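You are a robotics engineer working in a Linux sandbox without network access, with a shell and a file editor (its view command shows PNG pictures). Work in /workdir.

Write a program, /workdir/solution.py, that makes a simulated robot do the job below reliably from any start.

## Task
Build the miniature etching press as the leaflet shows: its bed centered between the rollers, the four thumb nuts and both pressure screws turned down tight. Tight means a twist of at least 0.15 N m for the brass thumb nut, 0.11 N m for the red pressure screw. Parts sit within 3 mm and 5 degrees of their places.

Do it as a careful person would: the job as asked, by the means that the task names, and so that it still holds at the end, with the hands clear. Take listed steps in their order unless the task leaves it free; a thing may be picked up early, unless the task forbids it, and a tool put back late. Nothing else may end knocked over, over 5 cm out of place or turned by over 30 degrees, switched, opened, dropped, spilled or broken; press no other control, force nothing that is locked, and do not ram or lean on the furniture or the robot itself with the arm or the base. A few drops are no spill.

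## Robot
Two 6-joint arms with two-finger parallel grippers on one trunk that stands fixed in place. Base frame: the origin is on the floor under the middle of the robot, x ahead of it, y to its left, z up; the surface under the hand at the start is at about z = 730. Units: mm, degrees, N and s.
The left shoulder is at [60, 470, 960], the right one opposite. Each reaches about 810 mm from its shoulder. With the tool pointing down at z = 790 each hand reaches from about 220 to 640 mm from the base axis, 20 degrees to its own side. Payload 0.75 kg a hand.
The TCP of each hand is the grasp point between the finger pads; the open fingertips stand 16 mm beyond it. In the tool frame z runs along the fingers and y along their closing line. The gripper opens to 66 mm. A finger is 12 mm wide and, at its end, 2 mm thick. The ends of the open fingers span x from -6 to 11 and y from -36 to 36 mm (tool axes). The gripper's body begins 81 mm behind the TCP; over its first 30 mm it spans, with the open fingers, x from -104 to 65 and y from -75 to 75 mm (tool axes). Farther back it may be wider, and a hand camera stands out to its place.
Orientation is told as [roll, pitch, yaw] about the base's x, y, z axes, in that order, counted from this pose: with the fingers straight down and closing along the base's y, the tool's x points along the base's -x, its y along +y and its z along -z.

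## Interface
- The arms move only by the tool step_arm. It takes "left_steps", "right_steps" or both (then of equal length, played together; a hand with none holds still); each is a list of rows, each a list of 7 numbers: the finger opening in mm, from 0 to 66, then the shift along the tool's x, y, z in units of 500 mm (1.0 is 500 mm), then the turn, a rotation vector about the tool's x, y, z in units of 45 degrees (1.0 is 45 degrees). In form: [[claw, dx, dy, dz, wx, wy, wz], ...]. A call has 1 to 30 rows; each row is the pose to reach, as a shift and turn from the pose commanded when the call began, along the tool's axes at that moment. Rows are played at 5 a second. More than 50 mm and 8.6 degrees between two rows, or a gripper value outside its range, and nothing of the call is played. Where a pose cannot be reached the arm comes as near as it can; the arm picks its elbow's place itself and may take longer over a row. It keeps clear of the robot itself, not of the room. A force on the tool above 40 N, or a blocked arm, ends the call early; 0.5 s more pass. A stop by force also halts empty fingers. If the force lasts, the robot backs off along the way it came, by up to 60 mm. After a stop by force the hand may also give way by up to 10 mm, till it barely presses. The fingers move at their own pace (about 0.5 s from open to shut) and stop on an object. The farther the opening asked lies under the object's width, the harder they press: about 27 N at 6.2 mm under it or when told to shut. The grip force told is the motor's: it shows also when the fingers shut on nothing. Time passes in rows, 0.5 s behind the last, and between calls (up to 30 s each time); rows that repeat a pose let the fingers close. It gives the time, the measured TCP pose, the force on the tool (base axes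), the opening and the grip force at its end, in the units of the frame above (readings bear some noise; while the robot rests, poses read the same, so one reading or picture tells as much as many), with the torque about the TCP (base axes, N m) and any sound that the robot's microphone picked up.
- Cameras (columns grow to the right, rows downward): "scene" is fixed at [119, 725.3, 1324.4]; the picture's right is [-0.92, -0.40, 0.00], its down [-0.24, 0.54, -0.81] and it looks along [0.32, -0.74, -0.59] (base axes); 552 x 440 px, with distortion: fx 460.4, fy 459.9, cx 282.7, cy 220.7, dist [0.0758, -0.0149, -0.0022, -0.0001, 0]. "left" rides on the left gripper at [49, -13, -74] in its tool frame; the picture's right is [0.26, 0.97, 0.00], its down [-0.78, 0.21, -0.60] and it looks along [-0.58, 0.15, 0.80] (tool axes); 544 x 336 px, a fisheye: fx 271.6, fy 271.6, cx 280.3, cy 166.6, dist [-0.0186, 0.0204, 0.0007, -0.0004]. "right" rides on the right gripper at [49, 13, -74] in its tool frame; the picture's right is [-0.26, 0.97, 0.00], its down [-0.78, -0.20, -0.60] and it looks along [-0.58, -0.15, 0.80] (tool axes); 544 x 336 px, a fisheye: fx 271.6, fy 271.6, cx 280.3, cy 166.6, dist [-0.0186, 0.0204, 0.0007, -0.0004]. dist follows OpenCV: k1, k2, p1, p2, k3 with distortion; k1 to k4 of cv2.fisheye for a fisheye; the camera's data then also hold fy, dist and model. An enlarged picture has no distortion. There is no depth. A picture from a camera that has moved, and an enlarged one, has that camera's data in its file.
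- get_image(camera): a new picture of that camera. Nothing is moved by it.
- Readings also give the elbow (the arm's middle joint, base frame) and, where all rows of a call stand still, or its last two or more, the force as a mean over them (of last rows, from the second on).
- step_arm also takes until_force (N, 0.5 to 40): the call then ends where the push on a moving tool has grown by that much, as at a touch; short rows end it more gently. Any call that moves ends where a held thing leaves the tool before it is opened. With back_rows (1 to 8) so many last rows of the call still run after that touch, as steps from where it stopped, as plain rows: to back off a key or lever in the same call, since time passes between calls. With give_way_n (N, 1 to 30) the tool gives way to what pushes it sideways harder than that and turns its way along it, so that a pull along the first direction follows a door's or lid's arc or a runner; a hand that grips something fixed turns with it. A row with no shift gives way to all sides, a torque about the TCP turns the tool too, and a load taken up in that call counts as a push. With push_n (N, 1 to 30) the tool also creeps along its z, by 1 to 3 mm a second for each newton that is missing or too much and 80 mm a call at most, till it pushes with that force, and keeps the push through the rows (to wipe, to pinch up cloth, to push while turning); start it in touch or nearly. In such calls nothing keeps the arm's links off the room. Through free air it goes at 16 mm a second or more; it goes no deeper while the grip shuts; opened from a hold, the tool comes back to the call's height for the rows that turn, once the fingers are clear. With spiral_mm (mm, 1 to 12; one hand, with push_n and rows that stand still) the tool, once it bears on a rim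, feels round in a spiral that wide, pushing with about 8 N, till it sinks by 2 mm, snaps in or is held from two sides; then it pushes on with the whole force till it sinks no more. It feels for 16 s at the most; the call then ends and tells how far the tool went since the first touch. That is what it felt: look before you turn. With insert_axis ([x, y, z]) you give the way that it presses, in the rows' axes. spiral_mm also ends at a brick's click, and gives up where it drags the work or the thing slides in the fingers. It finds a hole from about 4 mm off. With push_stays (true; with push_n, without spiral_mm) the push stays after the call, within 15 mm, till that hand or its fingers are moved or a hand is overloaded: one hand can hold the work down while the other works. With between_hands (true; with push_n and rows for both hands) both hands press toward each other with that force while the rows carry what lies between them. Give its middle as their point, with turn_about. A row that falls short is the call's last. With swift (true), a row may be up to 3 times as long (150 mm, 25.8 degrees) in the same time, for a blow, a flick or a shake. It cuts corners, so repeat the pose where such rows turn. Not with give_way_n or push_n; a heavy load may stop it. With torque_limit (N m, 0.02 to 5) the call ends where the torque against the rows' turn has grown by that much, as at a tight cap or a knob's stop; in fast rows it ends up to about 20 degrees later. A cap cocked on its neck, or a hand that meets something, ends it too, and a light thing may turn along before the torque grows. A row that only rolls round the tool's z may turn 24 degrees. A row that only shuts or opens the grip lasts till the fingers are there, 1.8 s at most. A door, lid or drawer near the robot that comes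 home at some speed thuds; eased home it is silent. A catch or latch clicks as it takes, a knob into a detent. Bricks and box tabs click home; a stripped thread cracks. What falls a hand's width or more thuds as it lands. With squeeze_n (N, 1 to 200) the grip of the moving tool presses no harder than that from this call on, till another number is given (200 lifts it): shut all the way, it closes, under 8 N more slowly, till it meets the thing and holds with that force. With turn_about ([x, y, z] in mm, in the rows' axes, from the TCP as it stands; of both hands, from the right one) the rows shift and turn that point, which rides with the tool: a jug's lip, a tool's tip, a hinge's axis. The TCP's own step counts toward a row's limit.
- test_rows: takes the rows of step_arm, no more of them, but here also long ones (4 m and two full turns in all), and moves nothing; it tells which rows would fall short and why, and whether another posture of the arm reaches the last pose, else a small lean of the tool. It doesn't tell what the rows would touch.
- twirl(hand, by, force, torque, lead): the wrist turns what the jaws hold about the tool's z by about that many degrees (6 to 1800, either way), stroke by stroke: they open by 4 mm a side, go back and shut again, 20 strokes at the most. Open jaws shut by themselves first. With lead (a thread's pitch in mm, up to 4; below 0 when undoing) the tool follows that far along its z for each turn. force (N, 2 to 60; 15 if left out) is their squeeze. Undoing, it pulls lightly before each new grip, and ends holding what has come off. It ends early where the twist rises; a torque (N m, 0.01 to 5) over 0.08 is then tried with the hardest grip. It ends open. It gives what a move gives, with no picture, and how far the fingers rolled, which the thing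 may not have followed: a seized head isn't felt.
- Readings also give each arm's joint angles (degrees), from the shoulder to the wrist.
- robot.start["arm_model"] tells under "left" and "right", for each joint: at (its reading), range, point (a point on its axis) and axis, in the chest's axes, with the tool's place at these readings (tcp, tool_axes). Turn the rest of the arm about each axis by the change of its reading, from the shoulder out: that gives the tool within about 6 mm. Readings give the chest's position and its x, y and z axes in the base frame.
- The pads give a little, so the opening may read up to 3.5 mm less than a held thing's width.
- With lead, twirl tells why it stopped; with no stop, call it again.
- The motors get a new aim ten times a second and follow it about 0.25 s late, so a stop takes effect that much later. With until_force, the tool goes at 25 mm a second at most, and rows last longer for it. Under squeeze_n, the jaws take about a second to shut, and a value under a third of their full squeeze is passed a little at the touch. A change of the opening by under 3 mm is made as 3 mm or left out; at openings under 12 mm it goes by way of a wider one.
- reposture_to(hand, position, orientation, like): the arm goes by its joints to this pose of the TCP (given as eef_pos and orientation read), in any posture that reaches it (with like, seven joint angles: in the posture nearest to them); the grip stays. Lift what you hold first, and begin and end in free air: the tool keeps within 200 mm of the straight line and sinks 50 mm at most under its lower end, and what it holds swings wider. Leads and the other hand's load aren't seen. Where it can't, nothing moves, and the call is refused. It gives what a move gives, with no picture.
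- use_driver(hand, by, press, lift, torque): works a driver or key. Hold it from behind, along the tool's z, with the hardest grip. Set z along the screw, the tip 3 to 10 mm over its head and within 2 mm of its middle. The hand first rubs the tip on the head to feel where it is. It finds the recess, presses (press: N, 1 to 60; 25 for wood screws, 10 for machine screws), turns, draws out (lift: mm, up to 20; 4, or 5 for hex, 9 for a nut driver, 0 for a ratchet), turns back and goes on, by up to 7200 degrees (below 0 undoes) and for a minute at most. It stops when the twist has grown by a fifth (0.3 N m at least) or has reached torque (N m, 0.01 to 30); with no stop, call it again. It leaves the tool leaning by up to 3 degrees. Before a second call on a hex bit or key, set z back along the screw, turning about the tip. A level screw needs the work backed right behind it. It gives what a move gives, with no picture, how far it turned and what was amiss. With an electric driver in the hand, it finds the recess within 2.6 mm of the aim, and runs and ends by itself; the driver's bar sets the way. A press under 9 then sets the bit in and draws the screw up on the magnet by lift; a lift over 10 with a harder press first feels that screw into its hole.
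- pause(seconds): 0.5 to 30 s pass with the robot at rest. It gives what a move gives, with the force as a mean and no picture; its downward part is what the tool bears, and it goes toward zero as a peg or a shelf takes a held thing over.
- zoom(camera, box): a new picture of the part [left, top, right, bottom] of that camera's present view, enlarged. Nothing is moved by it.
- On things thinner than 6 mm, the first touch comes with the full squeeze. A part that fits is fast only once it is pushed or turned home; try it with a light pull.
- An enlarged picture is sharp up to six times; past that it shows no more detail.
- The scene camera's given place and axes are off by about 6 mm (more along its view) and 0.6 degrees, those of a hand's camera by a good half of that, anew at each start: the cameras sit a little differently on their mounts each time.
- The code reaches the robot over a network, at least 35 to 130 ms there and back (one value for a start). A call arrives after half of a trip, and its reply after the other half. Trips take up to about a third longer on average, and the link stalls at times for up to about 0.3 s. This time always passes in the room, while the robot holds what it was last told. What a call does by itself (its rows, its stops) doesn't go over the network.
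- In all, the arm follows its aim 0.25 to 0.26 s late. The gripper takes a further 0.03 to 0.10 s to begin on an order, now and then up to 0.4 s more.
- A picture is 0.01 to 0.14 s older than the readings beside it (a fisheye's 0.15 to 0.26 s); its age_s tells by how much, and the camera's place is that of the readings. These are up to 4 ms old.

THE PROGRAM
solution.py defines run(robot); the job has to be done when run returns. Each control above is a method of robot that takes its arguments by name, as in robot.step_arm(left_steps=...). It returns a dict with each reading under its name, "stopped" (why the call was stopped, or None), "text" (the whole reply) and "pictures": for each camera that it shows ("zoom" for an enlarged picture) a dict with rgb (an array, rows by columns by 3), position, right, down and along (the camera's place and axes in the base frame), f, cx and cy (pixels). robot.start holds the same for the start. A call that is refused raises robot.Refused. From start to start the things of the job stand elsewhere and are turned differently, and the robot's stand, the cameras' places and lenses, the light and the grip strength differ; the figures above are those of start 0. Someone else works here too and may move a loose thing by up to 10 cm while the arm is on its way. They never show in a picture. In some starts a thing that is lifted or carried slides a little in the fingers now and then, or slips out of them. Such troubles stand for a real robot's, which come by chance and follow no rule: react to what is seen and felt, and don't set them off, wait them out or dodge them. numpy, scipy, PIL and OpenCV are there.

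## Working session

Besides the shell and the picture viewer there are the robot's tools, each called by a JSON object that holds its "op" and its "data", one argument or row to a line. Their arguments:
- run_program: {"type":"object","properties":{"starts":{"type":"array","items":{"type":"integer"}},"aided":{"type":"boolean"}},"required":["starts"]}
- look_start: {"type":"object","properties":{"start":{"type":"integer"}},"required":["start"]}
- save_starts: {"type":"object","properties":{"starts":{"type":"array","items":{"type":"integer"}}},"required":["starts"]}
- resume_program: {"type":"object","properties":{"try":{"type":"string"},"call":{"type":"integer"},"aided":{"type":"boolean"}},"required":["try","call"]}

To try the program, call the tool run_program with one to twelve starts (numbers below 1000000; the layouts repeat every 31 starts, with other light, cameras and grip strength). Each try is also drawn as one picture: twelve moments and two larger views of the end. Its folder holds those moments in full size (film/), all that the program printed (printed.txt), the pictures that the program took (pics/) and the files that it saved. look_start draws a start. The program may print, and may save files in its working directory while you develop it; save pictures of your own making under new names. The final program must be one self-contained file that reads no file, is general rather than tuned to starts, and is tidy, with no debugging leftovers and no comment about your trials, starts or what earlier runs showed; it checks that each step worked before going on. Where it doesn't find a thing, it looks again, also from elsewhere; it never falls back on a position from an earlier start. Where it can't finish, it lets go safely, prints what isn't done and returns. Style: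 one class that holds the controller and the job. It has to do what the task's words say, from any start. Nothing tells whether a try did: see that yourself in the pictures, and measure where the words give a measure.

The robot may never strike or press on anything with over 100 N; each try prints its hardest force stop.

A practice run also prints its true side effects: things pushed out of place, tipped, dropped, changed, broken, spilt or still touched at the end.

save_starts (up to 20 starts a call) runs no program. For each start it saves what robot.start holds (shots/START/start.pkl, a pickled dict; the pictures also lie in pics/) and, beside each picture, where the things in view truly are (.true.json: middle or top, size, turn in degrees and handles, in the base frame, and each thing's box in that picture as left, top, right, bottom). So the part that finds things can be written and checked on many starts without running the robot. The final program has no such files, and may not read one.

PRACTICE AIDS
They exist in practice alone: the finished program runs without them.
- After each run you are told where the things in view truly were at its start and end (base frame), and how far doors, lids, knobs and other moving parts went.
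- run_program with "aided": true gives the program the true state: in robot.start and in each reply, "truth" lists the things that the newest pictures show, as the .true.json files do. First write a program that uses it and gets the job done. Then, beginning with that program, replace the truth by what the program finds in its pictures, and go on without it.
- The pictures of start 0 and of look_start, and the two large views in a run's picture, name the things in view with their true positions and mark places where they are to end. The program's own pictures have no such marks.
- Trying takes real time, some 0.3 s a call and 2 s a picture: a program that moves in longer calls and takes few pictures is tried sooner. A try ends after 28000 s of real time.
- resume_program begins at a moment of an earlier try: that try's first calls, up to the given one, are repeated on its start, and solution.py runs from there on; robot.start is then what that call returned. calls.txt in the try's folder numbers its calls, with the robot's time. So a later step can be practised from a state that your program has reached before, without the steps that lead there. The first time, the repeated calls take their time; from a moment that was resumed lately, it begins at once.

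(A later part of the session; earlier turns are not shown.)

```bash
cd /workdir && cat src/e_look.py
```

```text
    # ------------------------------------------------------------ looking

    def zoom(self, arm, point, radius):
        """An enlarged picture of what lies within radius of a point given in the camera's axes."""
        u, v = project(arm.lens, point)[0]
        half = np.clip(272 * radius / norm(point), 36, 166)
        u, v = np.clip(u, half, 543 - half), np.clip(v, half, 335 - half)
        box = [int(u - half), int(v - half), int(u + half), int(v + half)]
        return make_view(self.call('zoom', camera=arm.name, box=box)['pictures']['zoom'])

    def zoom_on(self, arm, thing, doubt):
        return self.zoom(arm, apply(inv(self.camera(arm)), thing.pose[:3, 3]), 1.1 * thing.kind.shape.radius + doubt + 4)

    def calibrate_eye(self, arm):
        """Finds how the camera sits on the hand from the fingers in its picture."""
        self.set_opening(arm, 30)
        fingers, nominal = tip_shape(self.width(arm)), inv(EYES[arm.name])
        view = self.zoom(arm, nominal[:3, 3], 45)
        best = max((fit(view, fingers, pose, (), stiffness((5, 5, 5, .35, .35, .35)), (20, 16, 12, 8, 5, 3, 2, 2), nominal)
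                    for pose in search(view, fingers, [nominal @ shift(z=z) for z in (-5, 0, 5)], (), 70, blur=8)),
                   key=lambda found: found.score)
        if best.score > .7:
            arm.eye = inv(best.pose)
        self.set_opening(arm, 66)
        return best.score > .7

    def vantage(self, arm, point, distance, turn=0., lean=0.):
        """A tool pose that shows the point between the open fingers, leaning out as far as the reach asks."""
        across = np.cross(np.subtract(point, shoulder(arm.side)), UP)
        for more in range(0, 80, 3):
            pose = twist([0, 0, 0, *unit(across) * (lean + more)]) @ rot('z', turn) @ DOWN
            pose = placed(pose, point - pose[:3, :3] @ (arm.eye[:3, 3] + distance * unit([-.4, 0, 1])))
            if norm(wrist(arm.side, pose)) < REACH - 10:
                break
        return pose

    def blockers(self, arm, thing):
        """What may hide a thing from the camera, in the camera's axes."""
        back = inv(self.camera(arm))
        found = [(finger_shape(self.width(arm)), inv(arm.eye), .8)]
        for other in self.things:
            if other is arm.held and other is not thing:
                found.append((other.kind.shape, inv(arm.eye) @ arm.grip, .5))
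            elif other is not thing and not (thing.kind is REST and other.host is thing) and norm((other.pose - thing.pose)[:3, 3]) < 200:
                found.append((other.kind.shape, back @ other.pose, .3))
        return found

    def recognise(self, arm, view, thing, poses, doubt, tilt=2.):
        """The best fit of a thing near one of the poses, which may be off by doubt mm, and how well the colours agree."""
        shape, back, blockers = thing.shape, inv(self.camera(arm)), self.blockers(arm, thing)
        poses = [back @ pose for pose in poses]
        scale = view.f[0] / norm(poses[0][:3, 3])
        wide = doubt > 2 and (len(poses) > 1 or doubt * scale > 12)
        if wide:
            poses = search(view, shape, poses, blockers, int(min(doubt * scale, 200)) + 4, keep=min(len(poses), 5))
        slack = (10, 10, 2 * tilt, tilt, tilt, 15) if doubt > 2 else (doubt, doubt, doubt / 2, tilt, tilt, tilt)
        fits = [fit(view, shape, pose, blockers, stiffness(slack, inv(back) @ pose),
                    (16, 12, 8, 5, 3, 2, 2, 2) if wide else (8, 5, 3, 2, 2, 2)) for pose in poses]
        found = max(fits, key=lambda found: found.score * min(len(found.points) / 40, 1), default=Record(score=0., good=False))
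        if fits and (thing is self.frame or thing.kind is REST and found.score > .35 or found.score < .65 and self.knows(thing) and not thing.host):
            found = polish(view, shape, found, blockers, stiffness((10, 10, 4, 2, 2, 4), inv(back) @ found.pose))
        if fits:
            masks = colours(view, arm.table)
            found.tint, found.bare = (share_on(mask, view, found.pose, found.points)
                                      for mask in (grown(masks[thing.kind.colour], 4), ~grown(~masks['table'], 3)))
            found.good = (found.score > thing.kind.merit - .05 and found.tint >= thing.kind.tint and len(found.points) > 25
                          and found.bare < (.45 if found.score > .72 else .25))
        return found

    def absorb(self, arm, found, thing):
        """Corrects the belief about the joints by a fit of a thing whose height and tilt are known.

        A sight of the frame that the joints can't explain means that it has been moved.
        """
        sight = unit(inv(found.pose)[:3, 3]) * norm(found.pose[:3, 3]) * .004
        noise = np.linalg.inv(found.information) + np.diag([.15] * 3 + [.1 if thing is self.frame else 1.5] * 3) ** 2
        noise[:3, :3] += np.outer(sight, sight)
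        whiten, root = np.linalg.cholesky(np.linalg.inv(noise)).T, np.linalg.cholesky(self.doubt)
        joints, known = self.read_joints(arm), placed(thing.pose, [0, 0, thing.pose[2, 3]])
        seen = self.camera(arm) @ found.pose
        turn = untwist(seen @ inv(known))[5]

        def unpack(x):
            belief = self.belief + root @ x[:15]
            if thing is self.frame:
                return belief, shift(*belief[12:14], TABLE) @ rot('z', belief[14])
            return belief, shift(*(seen[:2, 3] + x[15:17])) @ rot('z', turn + x[17]) @ known

        def misfit(x):
            belief, pose = unpack(x)
            camera = forward(arm.side, joints + belief[arm.slots]) @ arm.eye
            return np.r_[whiten @ untwist(inv(camera @ found.pose) @ pose), x[:15], x[15:] / 100]

        solved = least_squares(misfit, np.zeros(18), method='lm')
        if thing is self.frame and solved.cost > 7 and self.doubt[12, 12] < 50:
            self.loosen_frame(10, 8)
            return self.absorb(arm, found, thing)
        self.belief, thing.pose = unpack(solved.x)
        self.doubt = root @ np.linalg.inv(solved.jac.T @ solved.jac)[:15, :15] @ root.T
        self.settle()
        return 2 * solved.cost

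    def settle(self):
        """Moves the frame to where it is believed to be, and with it and the roller rest what rides on them."""
        self.frame.pose = shift(*self.belief[12:14], TABLE) @ rot('z', self.belief[14])
        for thing in self.things:
            if thing.host:
                thing.pose = thing.host.pose @ thing.seat

    def loosen_frame(self, mm, degrees):
        self.doubt[12:, 12:] += np.diag([mm, mm, degrees]) ** 2

    def see_frame(self, arm, doubt=10., turns=(0,), tilt=2.):
        view = self.zoom(arm, apply(inv(self.camera(arm)) @ self.frame.pose, [0, 0, 45]), 105 + doubt)
        for doubt, turns in (doubt, turns), (doubt + 15, sorted({*turns, -10, -5, 5, 10})):
            found = self.recognise(arm, view, self.frame, [self.frame.pose @ rot('z', turn) for turn in turns], doubt, tilt)
            if found.score > .6 and len(found.points) > (35 if doubt > 3 else 15):
                self.absorb(arm, found, self.frame)
                return True
        return False

    def see(self, arm, thing, doubt=10.):
        """Finds a thing again near where it is believed to rest."""
        if thing is self.frame:
            self.loosen_frame(.5, .3)
            return self.see_frame(arm, doubt)
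        if thing.host is self.frame:
            return self.see_seated(arm, thing, 4. if self.see(arm, self.frame, doubt) else 6.)
        if thing.host:
            return self.see(arm, thing.host, doubt)
        if thing.kind is REST:
            thing.shape = rest_shape(*(other.kind.cradle for other in self.things if other.host is thing))
        found = self.recognise(arm, self.zoom_on(arm, thing, doubt), thing, [thing.pose], max(doubt, 3))
        if found.good:
            self.absorb(arm, found, thing)
        return found.good

    def see_seated(self, arm, thing, doubt, others=()):
        """Measures how a part lies in the frame, trying other likely places too; a view that leaves it open doesn't count."""
        view = self.zoom_on(arm, thing, doubt)
        starts = [(thing.pose, slack) for slack in {min(doubt, 2), doubt}] + [(self.frame.pose @ other, 2) for other in others]
        found = max((self.recognise(arm, view, thing, [pose], slack, slack / 2) for pose, slack in starts),
                    key=lambda found: found.good * found.score)
        seen = found.good and np.linalg.inv(found.information).diagonal()[:3].max() < 1.7
        if seen:
            thing.pose = self.camera(arm) @ found.pose
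            thing.seat = inv(self.frame.pose) @ thing.pose
        return seen

    def see_held(self, arm, doubt=1.):
        """Measures how the held part sits in the fingers."""
        shape, back, arm.held.pose = arm.held.kind.shape, inv(arm.eye), self.tool(arm) @ arm.grip
        view = self.zoom(arm, apply(back, arm.grip[:3, 3]), 1.1 * shape.radius + 6)
        blockers, stiff = self.blockers(arm, arm.held), stiffness((3, .7, 3, 2, 8, 3), arm.grip)
        starts = [back @ arm.grip]
        if doubt > 1:
            turned = [back @ shift(z=16) @ rot('y', a) @ shift(z=-16) @ arm.grip for a in range(-20, 21, 5)]
            starts += search(view, shape, turned, blockers, int(doubt * view.f[0] / 105), keep=3)
        found = max((fit(view, shape, pose, blockers, stiff, (12, 8, 5, 3, 2, 2, 2, 2)) for pose in starts),
                    key=lambda found: found.score)
        self.trace_held(arm, view, found)
        seen = found.score > min(.5, arm.held.kind.merit - .05)
        if seen:
            arm.grip = nearest_alike(arm.held.kind, arm.eye @ found.pose, arm.grip)
        return seen

    def overview(self, arm):
        """A whole picture, where each of its pixels meets the table's level, and which of them do so nearby."""
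        view, camera = make_view(self.call('get_image', camera=arm.name)['pictures'][arm.name]), self.camera(arm)
        ground = ground_points(view, camera)
        cells = cells_of(ground)
        return view, ground, ((cells > 0) & (cells < MAP_SIZE)).all(2) & (np.linalg.norm(ground - camera[:3, 3], axis=2) < 620)

    def learn_table(self, arm):
        view, _, near = self.overview(arm)
        arm.table = np.median(view.tone[near & (view.tone[..., 0] > 4.5)][:, 1:], axis=0)

    def patches(self, arm):
        """Patches of colour in a whole picture that no known thing explains, largest first."""
        (view, ground, near), camera = self.overview(arm), self.camera(arm)
        masks = colours(view, arm.table)
        self.bare[tuple(cells_of(ground[near & ~grown(~masks['table'], 1)]).T)] = True
        for thing in self.things:
            body = silhouette(view, thing.kind.shape, inv(camera) @ thing.pose) & near
            if thing is not self.frame and thing.host is not self.frame and body.sum() > 40 and masks['table'][body].mean() > .75:
                self.forget(thing)
        size = np.abs(np.cross(np.gradient(ground, axis=0), np.gradient(ground, axis=1))[..., 2])
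        found = []
        covers = [(thing.kind, grown(silhouette(view, thing.kind.shape, inv(camera) @ thing.pose), 3)) for thing in self.things]
        for colour in sorted({kind.colour for kind in KINDS}):
            mask = masks[colour] & near
            for kind, cover in covers:
                if kind is not BLOCK or colour != SCREW.colour:
                    mask &= ~cover
            mask = cv2.morphologyEx(mask.astype(np.uint8), cv2.MORPH_OPEN, np.ones((2, 2), np.uint8)) > 0
            boss = masks['brass'] & (colour == BRIDGE.colour)
            count, labels = cv2.connectedComponents(grown(mask | boss, 3).astype(np.uint8))
            for label in np.flatnonzero(np.bincount(labels[mask], size[mask], count) > 40):
                patch = (labels == label) & mask
                around = grown(patch, 7) & ~grown(patch, 4)
                if (masks['table'] | masks['wood'])[around].mean() > .4 and patch.sum() > 12:
                    ray = camera[:3, :3] @ rays(view, np.argwhere(patch).mean(0)[::-1])[0]
                    found.append(Record(colour=colour, area=size[patch].sum(), ray=ray,
                                        spot=camera[:3, 3] + ray * (TABLE + 10 - camera[2, 3]) / ray[2]))
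        return sorted(found, key=lambda patch: -patch.area)

    def guesses(self, kind, patch, rest):
        """Poses in which a thing of that kind would make this patch of colour."""
        poses = []
        for turn in range(0, 360, 10 if kind.shape.radius < 60 else 5):
            pose = shift(z=TABLE) @ rot('z', turn) @ rest
            if poses and difference(kind, pose, poses[0])[1] < 2:
                break
            spot = apply(pose, kind.middle)
            poses.append(shift(*(patch.spot + patch.ray * (spot[2] - patch.spot[2]) / patch.ray[2] - spot)) @ pose)
        return poses

    def loads(self, kind):
        """The sets of rollers that may lie on a thing of that kind, the fullest first; one that was lost may lie elsewhere."""
        rollers = [roller for roller in self.missing() if kind is REST and roller in (WHEEL, ROLLER)]
        return [load for count in (2, 1, 0) for load in combinations(rollers, count)
                if all(roller in load or roller.name in self.last_places for roller in rollers)]

    def identify(self, arm, patch, kinds):
        """Looks closely at a patch of colour and adds the thing that makes it, if it is of one of the kinds."""
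        trials = [(kind, load, np.allclose(rest[2], kind.rests[0][2]) and load == self.loads(kind)[0], self.guesses(kind, patch, rest))
                  for kind in kinds if kind.colour == patch.colour and kind.area[0] < patch.area < kind.area[1]
                  for rest in kind.rests for load in self.loads(kind)]
        if not trials:
            return
        radius = max(kind.shape.radius * (1.7 if kind is WHEEL else 1.1) for kind, *_ in trials)
        view = self.zoom(arm, apply(inv(self.camera(arm)), patch.spot), radius + 15)
        masks, results = colours(view, arm.table), []
        for kind, load, usual, poses in trials:
            thing = a_thing(kind, poses[0])
            if load:
                thing.shape = rest_shape(*(roller.cradle for roller in load))
            found = self.recognise(arm, view, thing, poses, 6 + .3 * kind.shape.radius)
            if found.score:
                body, seen = silhouette(view, thing.shape, found.pose), self.camera(arm) @ found.pose
                thing.pose = min(poses, key=lambda pose: norm(untwist(inv(pose) @ seen)[3:]) + abs(pose[2, 3] - seen[2, 3]))
                found.inside = (masks[patch.colour] & body).sum() / ((masks[patch.colour] & grown(body, 20)).sum() + 1)
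                if WHEEL in load:
                    found.good &= share_on(grown(masks[WHEEL.colour], 4), view, found.pose, found.points[found.points[:, 1] < -60]) > .6
                results.append((found.good * found.score * found.inside * (1 if usual else .85), found, thing, load))
        if results:
            merit, found, thing, load = max(results, key=lambda result: result[0])
            self.trace(arm, view, found, thing, patch, results)
            if merit > thing.kind.merit and found.whole > .7 and len(found.points) > 40 and self.admit(arm, found, thing):
                self.things += [a_thing(roller, shift(roller.cradle, 0, CRADLE), thing) for roller in load]

    def admit(self, arm, found, thing):
        """Adds a new thing, unless a larger one stands in that place; smaller ones there were seen wrongly."""
        pose = placed(self.camera(arm) @ found.pose, [*(self.camera(arm) @ found.pose)[:2, 3], thing.pose[2, 3]])
        rivals = [other for other in self.things if other.host is not self.frame and {other.kind.name, thing.kind.name} != {SCREW.name, BLOCK.name}
                  and norm((other.pose - pose)[:3, 3]) < 200 and gap(thing.shape, pose, other.kind.shape, other.pose, 1) < -2]
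        if any(other.kind.shape.radius >= thing.kind.shape.radius for other in rivals):
            return False
        for other in rivals:
            self.forget(other)
        self.absorb(arm, found, thing)
        self.things.append(thing)
        return True

    def forget(self, thing):
        gone = [other for other in self.things if other is thing or other.host is thing]
        self.last_places.update({other.kind.name: other.pose[:2, 3] for other in gone})
        self.things = [other for other in self.things if all(other is not one for one in gone)]

    def knows(self, thing):
        return any(other is thing for other in self.things)

    def missing(self):
        return [kind for kind in KINDS if sum(thing.kind is kind for thing in self.things) < kind.count]

    def table_outline(self):
        """The corners of as much of the table's top as has been seen."""
        bare = cv2.morphologyEx(self.bare.astype(np.uint8), cv2.MORPH_CLOSE, np.ones((3, 3), np.uint8))
        cells = np.argwhere(cv2.morphologyEx(bare, cv2.MORPH_OPEN, np.ones((7, 7), np.uint8)))
        return cv2.convexHull((MAP_CORNER + CELL * (cells + .5)).astype(np.float32))

    def scan(self, arm):
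        """Looks for the things that are missing in what the camera now shows."""
        patches, outline = self.patches(arm), self.table_outline()
        for patch in patches:
            if (patch.ray[2] < -.68 and cv2.pointPolygonTest(outline, patch.spot[:2].tolist(), True) > 4
                    and not any(norm(bridge.pose[:3, 3] - patch.spot) < 20 for bridge in self.loose(BRIDGE))):
                self.identify(arm, patch, [kind for kind in self.missing() if kind not in (WHEEL, ROLLER) or self.loose(REST)])

    def loose(self, kind):
        return [thing for thing in self.things if thing.kind is kind and thing.host is not self.frame]

    def look_for(self, kind):
        """Looks round the place where a thing was last lost, then everywhere."""
        place = self.last_places.setdefault(kind.name, self.middle)
        for rest in self.loose(REST) if kind in (WHEEL, ROLLER) else ():
            self.forget(rest)
        arm = self.left if place[1] > 0 else self.right
        for distance, turn in (260, 0), (340, -70), (340, 60):
            if kind in self.missing():
                self.travel(arm, self.vantage(arm, [*place, TABLE], distance, turn * arm.side, -15))
                self.scan(arm)
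        if kind in self.missing():
            self.survey()

    def find_frame(self, arm):
        """Looks for the frame in a whole picture."""
        known, self.things = self.things, []
        patches, self.things = self.patches(arm), known
        for patch in patches:
            if patch.colour == FRAME.colour and patch.area > FRAME.area[0] / 2:
                before, self.belief[12:] = self.belief[12:].copy(), [*self.guesses(FRAME, patch, FRAME.rests[0])[0][:2, 3], 0]
                self.loosen_frame(60, 30)
                self.settle()
                if self.see_frame(arm, 50, range(-60, 61, 8), 8):
                    return True
                self.belief[12:] = before
                self.settle()
        return False

    def view_frame(self, arm):
        """Looks at the frame from well above, wherever it has got to."""
        self.travel(arm, self.vantage(arm, apply(self.frame.pose, [0, 0, 40]), 310, -25 * arm.side))
        self.loosen_frame(10, 5)
        if not (self.see_frame(arm, 30, (-8, 0, 8), 4) or self.find_frame(arm)):
            raise RuntimeError("the frame can't be found")

    def calibrate(self):
        """Finds the frame, and from it how far the readings of both arms are off."""
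        self.things = []
        for arm in self.arms:
            self.reposture(arm, shift(330, 400 * arm.side, TABLE + 270) @ rot('y', 15) @ DOWN)
        for arm in self.arms:
            self.calibrate_eye(arm)
            for x, y in (270, 70), (270, -20), (340, 150), (400, 40):
                self.travel(arm, shift(x, y * arm.side, TABLE + 260) @ rot('y', 10) @ DOWN)
                self.learn_table(arm)
                if self.see_frame(arm, 70, range(-12, 13, 6), 8) if self.things else self.find_frame(arm):
                    self.things, self.middle = [self.frame], self.frame.pose[:2, 3]
                    break
            else:
                raise RuntimeError("the frame can't be found")
            for turn, lean in (-70, 0), (35, 25), (-25, 0):
                self.travel(arm, self.vantage(arm, apply(self.frame.pose, [0, 0, 40]), 290, turn * arm.side, lean))
                self.see_frame(arm, 30, (-4, 0, 4), 4)

    def survey(self):
        """Looks over the table till every thing is found."""
        x0, y0 = self.middle
        for turn, distance in (0, 370), (-60, 300), (50, 300):
            for arm in self.arms:
                for x, y in (-170, 30), (-130, 260), (90, 300), (90, 130):
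                    if self.missing() or not turn:
                        self.travel(arm, self.vantage(arm, [x0 + x, y0 + y * arm.side, TABLE], distance, turn * arm.side, -15))
                        self.scan(arm)
            if not self.missing():
                return

    def trace(self, *args):
        pass

    def trace_held(self, *args):
        pass
```

```bash
cd /workdir && cat src/f_plan.py
```

```text
    # ------------------------------------------------------------ choosing grasps

    def strain(self, arm, tool):
        """How awkward a tool pose is for the arm; infinite where it is out of reach."""
        if tool[2, 2] > -.62 or not self.reaches(arm, tool):
            return np.inf
        joints = inverse(arm.side, tool)
        return ((angle(-tool[:3, 2], UP) / 22) ** 2 + max(0., norm(wrist(arm.side, tool)) - 560) / 25
                + (joints[3] / 70) ** 2 + (joints[5] / 160) ** 4)

    def is_free(self, arm, tool, opening, thing, margin=2.5):
        """Whether the hand can come straight down to this pose without touching anything but the thing."""
        hand = hand_shape(round(opening))
        if apply(tool, hand.corners)[:, 2].min() < TABLE + .5 or gap(hand, self.aim(arm, tool), PLATFORM, np.eye(4), 7) < 6:
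            return False
        return all(gap(hand, shift(z=up) @ tool, other.kind.shape, other.pose, margin + 1) > margin
                   for other in self.things if other is not thing and (thing is None or other.host is not thing)
                   and norm(other.pose[:2, 3] - tool[:2, 3]) < 250
                   for up in (0, 20, 45))

    def easiest(self, arm, tools, opening, thing, margin=2.5, bound=np.inf):
        """The least awkward of the tool poses that is free, with its cost."""
        for cost, tool in sorted(((self.strain(arm, tool), tool) for tool in tools), key=lambda option: option[0])[:30]:
            if cost < bound and self.is_free(arm, tool, opening, thing, margin):
                return cost, tool
        return np.inf, None

    def easiest_goal(self, arm, thing, grip, width, goals, bound=np.inf):
        """Of the goals, each a cost and a pose, the one that a thing held like this is best brought to."""
        best = None
        for extra, goal in goals:
            if extra < bound:
                tools = [goal @ turn @ inv(grip) for turn in thing.kind.alike]
                cost, tool = self.easiest(arm, tools, width + 5, thing, .5, bound - extra)
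                if tool is not None:
                    bound, best = extra + cost, tool @ grip
        return (np.inf if best is None else bound), best

    def plan(self, thing, choices, goals):
        """The best way to take a thing so that it can be brought to one of the goals."""
        options, best = [], Record(cost=np.inf)
        for arm, grasp in product(self.arms, choices):
            tools = [thing.pose @ turn @ grasp.tool for turn in thing.kind.alike]
            options.append((grasp.cost + min(self.strain(arm, tool) for tool in tools), arm, grasp, tools))
        for least, arm, grasp, tools in sorted(options, key=lambda option: option[0]):
            if least >= best.cost:
                break
            cost, tool = self.easiest(arm, tools, min(grasp.width + 14, 66), thing)
            if tool is not None:
                cost += grasp.cost
                cost += self.easiest_goal(arm, thing, grasp.grip, grasp.width, goals, best.cost - cost)[0]
                if cost < best.cost:
                    best = Record(cost=cost, arm=arm, thing=thing, width=grasp.width, tool=inv(thing.pose) @ tool, grip=grasp.grip)
        return best

    def room_for(self, thing):
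        """For each cell of the table: how far it is from other things, from unseen ground and from the frame's ways."""
        free = cv2.morphologyEx(self.bare.astype(np.uint8), cv2.MORPH_CLOSE, np.ones((3, 3), np.uint8))
        for other in sorted(self.things, key=lambda other: other is not thing):
            outline = cv2.convexHull(cells_of(apply(other.pose, other.kind.shape.corners))[:, ::-1].astype(np.int32))
            cv2.fillConvexPoly(free, outline, int(other is thing))
        x, y = self.frame.pose[:2, 3]
        (_, low), (far, high) = cells_of(np.array([[0, min(y, -25) - 95], [x + 105, max(y, 0) + 85]]))
        free[:far, low:high] = 0
        return cv2.distanceTransform(free, cv2.DIST_L2, 5) * CELL

    def resting_places(self, thing):
        """Free poses to put a thing aside in, each with a cost: upright, or else lying so that it can be stood up next."""
        kind, goals, room = thing.kind, [], self.room_for(thing)
        if kind is SCREW:
            goals = [(0., holder.pose @ hole.pose) for holder in self.loose(BLOCK) for hole in self.free_holes(holder, thing)]
        spots = np.array(list(product(range(260, 620, 20), range(-480, 481, 20), [TABLE])))
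        away = np.min([np.linalg.norm((spots - shoulder(side))[:, :2], axis=1) for side in (-1, home_side(kind))], axis=0)
        for rest in kind.rests[kind is SCREW:]:
            for turn in range(0, 360, 360 if kind is NUT and rest[2, 2] > .9 else 30) if rest[2, 2] > -.9 else ():
                pose = rot('z', turn) @ rest
                cells = cells_of(spots[:, None] + apply(pose, edges(kind.shape, 16.)[0]))
                free = room[cells[..., 0], cells[..., 1]].min(1)
                costs = np.maximum(np.abs(away - 400) - 65, 0) / 25 + np.maximum(45 - free, 0) / 10 + 1e3 * (free < 16)
                for side in 1, -1:
                    for k in np.argsort(costs + 1e3 * (spots[:, 1] * side < 0))[:3]:
                        if costs[k] < 1e3 and spots[k, 1] * side > 0:
                            awry = abs(wrap(heading(pose[:2, 2]) - heading(shoulder(side) - spots[k])))
                            goals.append((costs[k] + (0 if rest[2, 2] > .9 else 30 + awry / 15), shift(*spots[k]) @ pose))
        return sorted(goals, key=lambda goal: goal[0])

    def free_holes(self, holder, screw):
        return [hole for hole in HOLES if all(other is screw or norm((holder.pose @ hole.pose - other.pose)[:3, 3]) > 15
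                                              for other in self.loose(SCREW))]

    # ------------------------------------------------------------ taking and letting go

    def hover(self, arm, tool, thing):
        """Brings the hand near a grasp, with the thing in view."""
        for back in 70, 55, 40, 25:
            pose = self.drawn_in(arm, shift(z=70 - back) @ tool @ shift(z=-back))
            if self.is_free(arm, pose, arm.opening, thing):
                break
        self.travel(arm, pose)

    def close_in(self, plan):
        """Brings the open fingers round a thing as planned, by sight."""
        arm, thing, before = plan.arm, plan.thing, plan.thing.pose
        arm.opening = min(plan.width + 14, 66)
        self.hover(arm, before @ plan.tool, thing)
        for attempt in range(6):
            if not self.see(arm, thing, 3 if attempt else 18):
                if thing.host is not self.frame or not any(self.sightings(arm, thing)):
                    self.forget(thing)
                raise RuntimeError('the %s is not where it was' % thing.kind.name)
            if not attempt:
                self.scan(arm)
            tool = nearest_alike(thing.kind, thing.pose, before) @ plan.tool
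            if not self.is_free(arm, tool, arm.opening, thing, 1.):
                raise RuntimeError('there is no room for the fingers')
            if attempt and norm((tool - self.tool(arm))[:2, 3]) < .9 + .2 * attempt:
                break
            top = apply(thing.pose, thing.kind.shape.corners * [1, thing.kind is not WHEEL, 1])[:, 2].max()
            clear = min(top + 4 - apply(tool, [0, 0, 16])[2], 22)
            self.hop(arm, shift(z=clear) @ tool, share=.6 if attempt else 1.)
        if self.sink(arm, (self.tool(arm) - tool)[2, 3]) > 2.5:
            raise RuntimeError('the fingers met something')

    def grip(self, plan):
        """Shuts the fingers on a thing as planned."""
        arm, thing = plan.arm, plan.thing
        self.close_in(plan)
        self.set_opening(arm, 0)
        if abs(self.width(arm) - plan.width + 1) > 3:
            if thing.host is not self.frame:
                self.forget(thing)
            raise RuntimeError('the grasp missed')
        arm.held, arm.span = thing, self.width(arm)
        arm.grip = aligned(nearest_alike(thing.kind, inv(self.tool(arm)) @ thing.pose, plan.grip), plan.grip[1, :3], [0, 1, 0])
        arm.grip[1, 3] = plan.grip[1, 3]

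    def take(self, plan):
        """Grips a thing, lifts it and measures how it sits in the fingers."""
        arm = plan.arm
        self.grip(plan)
        arm.held.host = None
        self.doubt[arm.slots, arm.slots] += np.eye(6) * .15
        self.rise(arm, 40)
        self.check_hold(arm, 4)

    def holds(self, arm):
        return arm.held is not None and abs(self.width(arm) - arm.span) < 4

    def check_hold(self, arm, doubt=1.):
        if not (self.holds(arm) and (self.see_held(arm, doubt) or self.see_held(arm, 12))):
            raise RuntimeError('the part has slipped')

    def let_go(self, arm):
        """Opens the fingers, at first so little that a roller can't get away, and draws them straight up."""
        self.relax(arm)
        thing, arm.held = arm.held, None
        thing.pose = self.tool(arm) @ arm.grip
        for more in 3.5, 9:
            self.set_opening(arm, min(arm.span + more, 66))
        self.rise(arm, 40)

    def put_aside(self, arm):
        """Sets the held thing down on a free spot, a screw in its block if it can."""
        thing = arm.held
        _, arm.goal = self.easiest_goal(arm, thing, arm.grip, arm.span, self.resting_places(thing))
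        if arm.goal is None:
            raise RuntimeError('there is no place to put the %s' % thing.kind.name)
        if thing.kind is SCREW and arm.goal[2, 2] > .9:
            holder = self.loose(BLOCK)[0]
            self.insert(arm, holder, min(HOLES, key=lambda hole: norm((holder.pose @ hole.pose - arm.goal)[:3, 3])))
        else:
            self.travel(arm, shift(z=60) @ arm.goal @ inv(arm.grip))
            self.check_hold(arm)
            self.hop(arm, shift(z=8) @ arm.goal @ inv(arm.grip))
            self.sink(arm, (self.tool(arm) @ arm.grip - arm.goal)[2, 3] + 2, 3)
        self.let_go(arm)
        thing.pose = placed(arm.goal, [*thing.pose[:2, 3], arm.goal[2, 3]])
        if not self.see(arm, thing, 8):
            self.forget(thing)

    def plan_relay(self, thing):
        return self.plan(thing, thing.kind.handles or thing.kind.grasps, self.resting_places(thing))

    def relay(self, things):
        """Moves whichever of the things is easiest to a better place."""
        plan = min((self.plan_relay(thing) for thing in things), key=lambda plan: plan.cost)
        if plan.cost == np.inf:
            raise RuntimeError('the %s is out of reach' % things[0].kind.name)
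        self.take(plan)
        self.put_aside(plan.arm)

    # ------------------------------------------------------------ bringing the frame into reach

    def stretch(self, frame):
        """How far a wrist must be from its shoulder to work at all seats; a hand may lean a little unless it has to screw."""
        return max(norm(apply(frame @ seat.pose, [0, 0, seat.entry + HAND + 15]) - shoulder(home_side(seat.kind))) - lean
                   for seats, lean in ((LAID, 12), (SCREWED, 0)) for seat in seats)

    def in_the_way(self, start, way, margin):
        """The things that the frame would come near on a straight way."""
        poses = [shift(*np.multiply(way, share)) @ start for share in np.linspace(0, 1, int(norm(way) / 40) + 2)]
        return [thing for thing in self.things if thing is not self.frame and thing.host is not self.frame and any(
            gap(FRAME.shape, pose, thing.kind.shape, thing.pose, margin + 1) < margin for pose in poses
            if norm((pose - thing.pose)[:2, 3]) < 130 + thing.kind.shape.radius)]

    def hemmed_in(self, way):
        """The things that would be much harder to take once the frame has gone that way and the press is built."""
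        near = [thing for thing in self.things if thing.kind.handles and not thing.host
                and norm((thing.pose - self.frame.pose)[:2, 3] - way) < 170 + thing.kind.shape.radius]
        now, things = [self.plan_relay(thing).cost for thing in near], self.things
        self.things = things + [a_thing(seat.kind, seat.pose, self.frame) for seat in LAID + SCREWED if seat.kind is not LOWER]
        self.belief[12:14] += way
        self.settle()
        then = [self.plan_relay(thing).cost for thing in near]
        self.things = things
        self.belief[12:14] -= way
        self.settle()
        return [thing for thing, before, after in zip(near, now, then) if after > before + 3]

    def station(self, start):
        """How good the best place to work is that the frame can be shoved to sideways, and its y."""
        options = [(max(self.stretch(shift(y=way) @ start), EASY) + abs(way) / 20 + 6 * (way != 0), way)
                   for way in [0, *range(-240, -7, 4), *range(8, 241, 4)]]
        for cost, way in sorted(options):
            first = np.sign(way) * 8
            if way == 0 or all(thing.kind.handles for thing in self.in_the_way(shift(y=first) @ start, (0, way - first), 12)):
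                return cost, start[1, 3] + way

    def nearest_x(self):
        """How near the robot the frame is best brought, without leaving the table."""
        edge = MAP_CORNER[0] + CELL * np.argmax(self.bare.sum(1) > self.bare.sum(1).max() / 3)
        options = [(self.station(placed(self.frame.pose, [x, self.frame.pose[1, 3], TABLE]))[0] - x / 4, x)
                   for x in {max(x, edge + 50) for x in (TOW_END, 298, 284, 270)}]
        return min(min(options)[1], self.frame.pose[0, 3])

    def handle_for(self, way):
        """The arm, its opening and the tool's pose in the frame's axes with which to move the frame along x or y."""
        if way[0]:
            tools = grasps((68.1 if self.frame.pose[0, 3] + way[0] < TOW_END - 1 else -68.1, 0, 32), 26, 90, (0, -10, 10))
        else:
            side = -np.sign(way[1])
            tools = grasps((0, side * 59, 21), 66, 90, (side * 23, side * 30, side * 40))
        start = self.frame.pose
        ends = start, shift(*way) @ start
        options = [(grasp.cost + sum(self.strain(arm, end @ grasp.tool) for end in ends), arm, grasp) for arm, grasp in product(self.arms, tools)]
        for cost, arm, grasp in sorted(options, key=lambda option: option[0]):
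            if (cost < np.inf and self.is_free(arm, start @ grasp.tool, grasp.width, None)
                    and self.is_free(arm, ends[1] @ grasp.tool, grasp.width, self.frame)):
                return arm, grasp.width, grasp.tool
        raise RuntimeError('the frame is out of reach')

    def drive(self, arm, way, lift):
        """Forces the tool along a level line in short steps, steering the soft arm by where it has got to."""
        start, ahead, command = self.tool(arm)[:3, 3], unit([*way, 0]), shift(z=lift) @ arm.command
        for _ in range(int(norm(way) / 10) + 8):
            off = self.tool(arm)[:3, 3] - start
            left = norm(way) - off @ ahead
            if left < 2:
                break
            off -= ahead * (off @ ahead)
            ease = 0 if lift else np.clip(.5 * (self.reading[arm.name + '_ft_force'][2] + 1) - .4 * off[2], -5, 7)
            command = shift(*(ahead * min(max(left, 5), 11) - off * [.6, .6, 0] + ease * UP)) @ command
            self.play(arm, [blend(arm.command, command, .5), command])

    def move_frame(self, way):
        """Tows the frame by a wall, easing its weight, or shoves it sideways with both fingertips."""
        arm, arm.opening, handle = self.handle_for(way)
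        towing = way[0] != 0
        self.travel(arm, self.drawn_in(arm, shift(z=110) @ self.frame.pose @ handle))
        self.scan(arm)
        if not self.see(arm, self.frame, 15) or self.in_the_way(self.frame.pose, way, 9):
            raise RuntimeError("the frame's way isn't clear")
        tool = self.frame.pose @ handle
        self.hop(arm, self.drawn_in(arm, shift(z=80) @ tool), 20)
        for _ in range(2):
            self.hop(arm, shift(z=25) @ tool, 70, .6)
        if self.sink(arm, (self.tool(arm) - tool)[2, 3]) > 4:
            raise RuntimeError('the fingers met the frame')
        try:
            if towing:
                self.set_opening(arm, 0)
            self.drive(arm, way + unit(way) * (0 if towing else 6), 17 if towing else 0)
        finally:
            moved, arm.droop = (self.tool(arm) - tool)[:2, 3], DROOP
            self.glide(arm, [shift(*-unit(way) * (0 if towing else 6)) @ self.tool(arm)], 15)
            if towing:
                self.set_opening(arm, 26)
            self.rise(arm, 100)
            self.belief[12:14] += moved
            self.settle()
            self.loosen_frame(20, 15)
            self.see_frame(arm, 20, range(-24, 25, 6))

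    def bring_frame(self, axis, goal):
        """Clears the frame's way and moves it to that x or y."""
        for _ in range(16):
            for kind in self.missing():
                self.look_for(kind)
            way = np.eye(2)[axis] * (goal - self.frame.pose[axis, 3])
            if norm(way) < 6 or axis == 0 and way[0] > 0:
                way = np.zeros(2)
            elif axis == 0 and goal < TOW_END < self.frame.pose[0, 3] - 20:
                way[0] += TOW_END - goal
            blockers = [thing for thing in self.in_the_way(self.frame.pose, way, 14) if thing.kind.handles] or self.hemmed_in(way)
            if blockers:
                self.relay(blockers)
            elif way.any():
                self.move_frame(way)
            else:
                return
        raise RuntimeError("the frame didn't come")

    # ------------------------------------------------------------ putting parts in place

    def miss(self, arm, host, seat):
        """How far the held part is shifted and turned from its place, in the base's axes."""
        place, pose = self.place_for(arm, host, seat), self.tool(arm) @ arm.grip
        return np.r_[(pose - place)[:3, 3], untwist(nearest_alike(seat.kind, pose, place) @ inv(place))[3:]]

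    def place_for(self, arm, host, seat):
        return nearest_alike(seat.kind, host.pose @ seat.pose, arm.goal)

    def over(self, arm, host, seat, height):
        """The tool's pose with the held part so high over its place."""
        return shift(z=height) @ self.place_for(arm, host, seat) @ inv(arm.grip)

    def lower_in(self, arm, host, seat):
        """Lowers the held part lightly. An upper bearing is edged past the plain roller's end, and the fingers stay above that."""
        drop = seat.drop
        if seat.kind is UPPER:
            drop = ROLLER_TOP + 2.5 - apply(self.over(arm, host, seat, 0), finger_shape(19).corners)[:, 2].min()
        for height in sorted({max(seat.entry - 4, drop), drop}, reverse=True):
            if seat.kind is UPPER and height == drop:
                self.play(arm, [shift(y=2.5 * np.sign(seat.pose[1, 3])) @ arm.command])
            if self.sink(arm, self.miss(arm, host, seat)[2] - height, 3) > 1.8:
                return False
        return seat.kind is not ROLLER or abs(self.miss(arm, host, seat)[1]) < .8

    def insert(self, arm, host, seat):
        """Lines the held part up by sight and lowers it lightly, anew each time it lands on an edge."""
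        low = (host.pose @ seat.pose)[2, 3] + seat.entry + seat.kind.shape.corners[:, 2].min()
        rise = max(30., apply(host.pose, host.kind.shape.corners)[:, 2].max() + 3 - low)
        self.travel(arm, self.drawn_in(arm, self.over(arm, host, seat, seat.entry + rise + 10)))
        for attempt in range(20):
            if attempt < 2 or attempt % 3 == 0:
                self.check_hold(arm)
                if not self.see(arm, host, 2 if attempt else 12) and not attempt:
                    raise RuntimeError("the %s can't be seen" % host.kind.name)
            miss = self.miss(arm, host, seat)
            if attempt and norm(miss[:2]) < 1.1 and miss[2] < seat.entry + 10 and norm(miss[3:]) < 2:
                if self.lower_in(arm, host, seat):
                    return
                self.rise(arm, max(seat.entry + 6 - self.miss(arm, host, seat)[2], 0))
            if not attempt and rise > 30:
                self.hop(arm, self.drawn_in(arm, self.over(arm, host, seat, seat.entry + rise - 15)), 20)
            self.hop(arm, self.over(arm, host, seat, seat.entry + 3), rise, .5 if attempt else 1.)
        raise RuntimeError("the %s doesn't go in" % seat.kind.name)

    def fetch(self, seat):
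        """Takes a part for the seat in hand, after moving it to a handier place if need be."""
        goals = [(0., shift(z=seat.drop) @ self.frame.pose @ seat.pose)]
        for _ in range(6):
            if seat.kind in self.missing():
                self.look_for(seat.kind)
            things = [thing for thing in self.things if thing.kind is seat.kind and not thing.done]
            things = [thing for thing in things if thing.host is self.frame] or things
            if not things:
                raise RuntimeError("no %s can be found" % seat.kind.name)
            least = min(grasp.cost + self.easiest_goal(arm, things[0], grasp.grip, grasp.width, goals)[0]
                        for arm, grasp in product(self.arms, seat.kind.grasps))
            if least == np.inf:
                raise RuntimeError("the %s's place isn't free" % seat.kind.name)
            arm = next((arm for arm in self.arms if arm.held), None)
            if arm:
                _, arm.goal = self.easiest_goal(arm, arm.held, arm.grip, arm.span, goals, least + 7)
                if arm.held.kind is seat.kind and arm.goal is not None:
                    return arm
                self.put_aside(arm)
                continue
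            plans = [plan for plan in (self.plan(thing, seat.kind.grasps, goals) for thing in things) if plan.cost < least + 5]
            if plans:
                self.take(min(plans, key=lambda plan: plan.cost - plan.thing.pose[1, 3] * seat.pose[1, 3] / 2000))
            else:
                self.relay(things)
        raise RuntimeError("no %s can be taken" % seat.kind.name)

    def sitter(self, seat):
        """The part that stands about in this place, if any."""
        return next((thing for thing in self.things if thing.kind is seat.kind and thing.host is self.frame
                     and norm((thing.seat - seat.pose)[:2, 3]) < 3 + seat.kind.shape.radius / 10
                     and difference(seat.kind, thing.seat, seat.pose)[1] < 8), None)

    def sightings(self, arm, thing, turns=(-60, 30, -20), others=()):
        """Looks at a part in the frame from one side after another (None: from here), and tells each time whether it showed."""
        for turn in turns:
            if turn is not None:
                self.travel(arm, self.vantage(arm, thing.pose[:3, 3], 230, turn * arm.side))
            yield self.see(arm, self.frame, 3 if turn is None else 10) and self.see_seated(arm, thing, 4., others)

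    def verdict(self, arm, thing, seat, turns):
        """Above zero if most views show the part in its place, below zero if most show it off."""
        votes, place = 0, nearest_alike(seat.kind, seat.pose, thing.seat)
        for seen in self.sightings(arm, thing, turns, [shift(z=height) @ place for height in (0, 3, 6)]):
            if seen:
                votes += 1 if is_home(thing.seat, seat) else -1
            if not -2 < votes < 1:
                break
        return votes

    def confirm(self, arm, thing, seat):
        """Checks that a part that has just been let go is in its place."""
        votes = self.verdict(arm, thing, seat, (None, -60, 30, -20, 60))
        thing.done = votes > 0
        if votes == 0 and not self.see_seated(arm, thing, 15):
            self.forget(thing)
        if not thing.done:
            raise RuntimeError("the %s isn't down in its place" % seat.kind.name)

    def plan_in_place(self, thing, choices):
        plan = self.plan(thing, choices, [(0., thing.pose)])
        if plan.cost == np.inf:
            raise RuntimeError('the %s is out of reach' % thing.kind.name)
        return plan

    def slide(self, thing, seat):
        """Grips the bed or the plain roller where it lies, square to the frame, and slides it to its place."""
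        plan = self.plan_in_place(thing, thing.kind.grasps)
        plan.tool = rot('z', untwist(inv(thing.seat) @ nearest_alike(seat.kind, seat.pose, thing.seat))[5]) @ plan.tool
        self.grip(plan)
        arm, arm.goal = plan.arm, thing.pose
        try:
            self.see_held(arm)
            for _ in range(12):
                miss = self.miss(arm, self.frame, seat)[:2]
                if norm(miss) < .6:
                    break
                self.play(arm, [shift(*-unit(miss) * np.clip(norm(miss), 1, 2)) @ arm.command])
        finally:
            self.let_go(arm)
        return arm

    def press_home(self, thing):
        """Presses a bearing down with the shut fingertips."""
        options = [(*self.easiest(arm, [thing.pose @ grasp.tool for grasp in PRESSES], 0, thing), arm) for arm in self.arms]
        _, tool, arm = min(options, key=lambda option: option[0])
        if tool is None:
            raise RuntimeError('the %s is out of reach' % thing.kind.name)
        tool, arm.opening = inv(self.frame.pose) @ tool, 0
        self.travel(arm, self.drawn_in(arm, shift(z=60) @ self.frame.pose @ tool))
        self.see(arm, self.frame, 12)
        for share in 1, .6:
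            self.hop(arm, shift(z=6) @ self.frame.pose @ tool, share=share)
        self.sink(arm, 18)
        self.rise(arm, 40)
        self.set_opening(arm, 40)
        return arm

    def lay(self, seat):
        """Puts a part in its place, or rights one that has come to lie nearly so, and checks it."""
        thing = self.sitter(seat)
        height = (thing.seat - seat.pose)[2, 3] if thing else np.inf
        if seat.kind in (BED, ROLLER) and height < seat.slack[2]:
            arm = self.slide(thing, seat)
        elif seat.kind is UPPER and height < 12:
            arm = self.press_home(thing)
        else:
            arm = self.fetch(seat)
            thing = arm.held
            self.insert(arm, self.frame, seat)
            self.let_go(arm)
        thing.host, thing.seat = self.frame, nearest_alike(seat.kind, seat.pose, inv(self.frame.pose) @ thing.pose)
        self.confirm(arm, thing, seat)

    def recheck(self, seat):
        """Rights the bed or the plain roller if a later step has shifted it."""
        thing = self.sitter(seat)
        if thing and self.verdict(self.right, thing, seat, (-60, 30, -20)) < 0:
            self.lay(seat)
```

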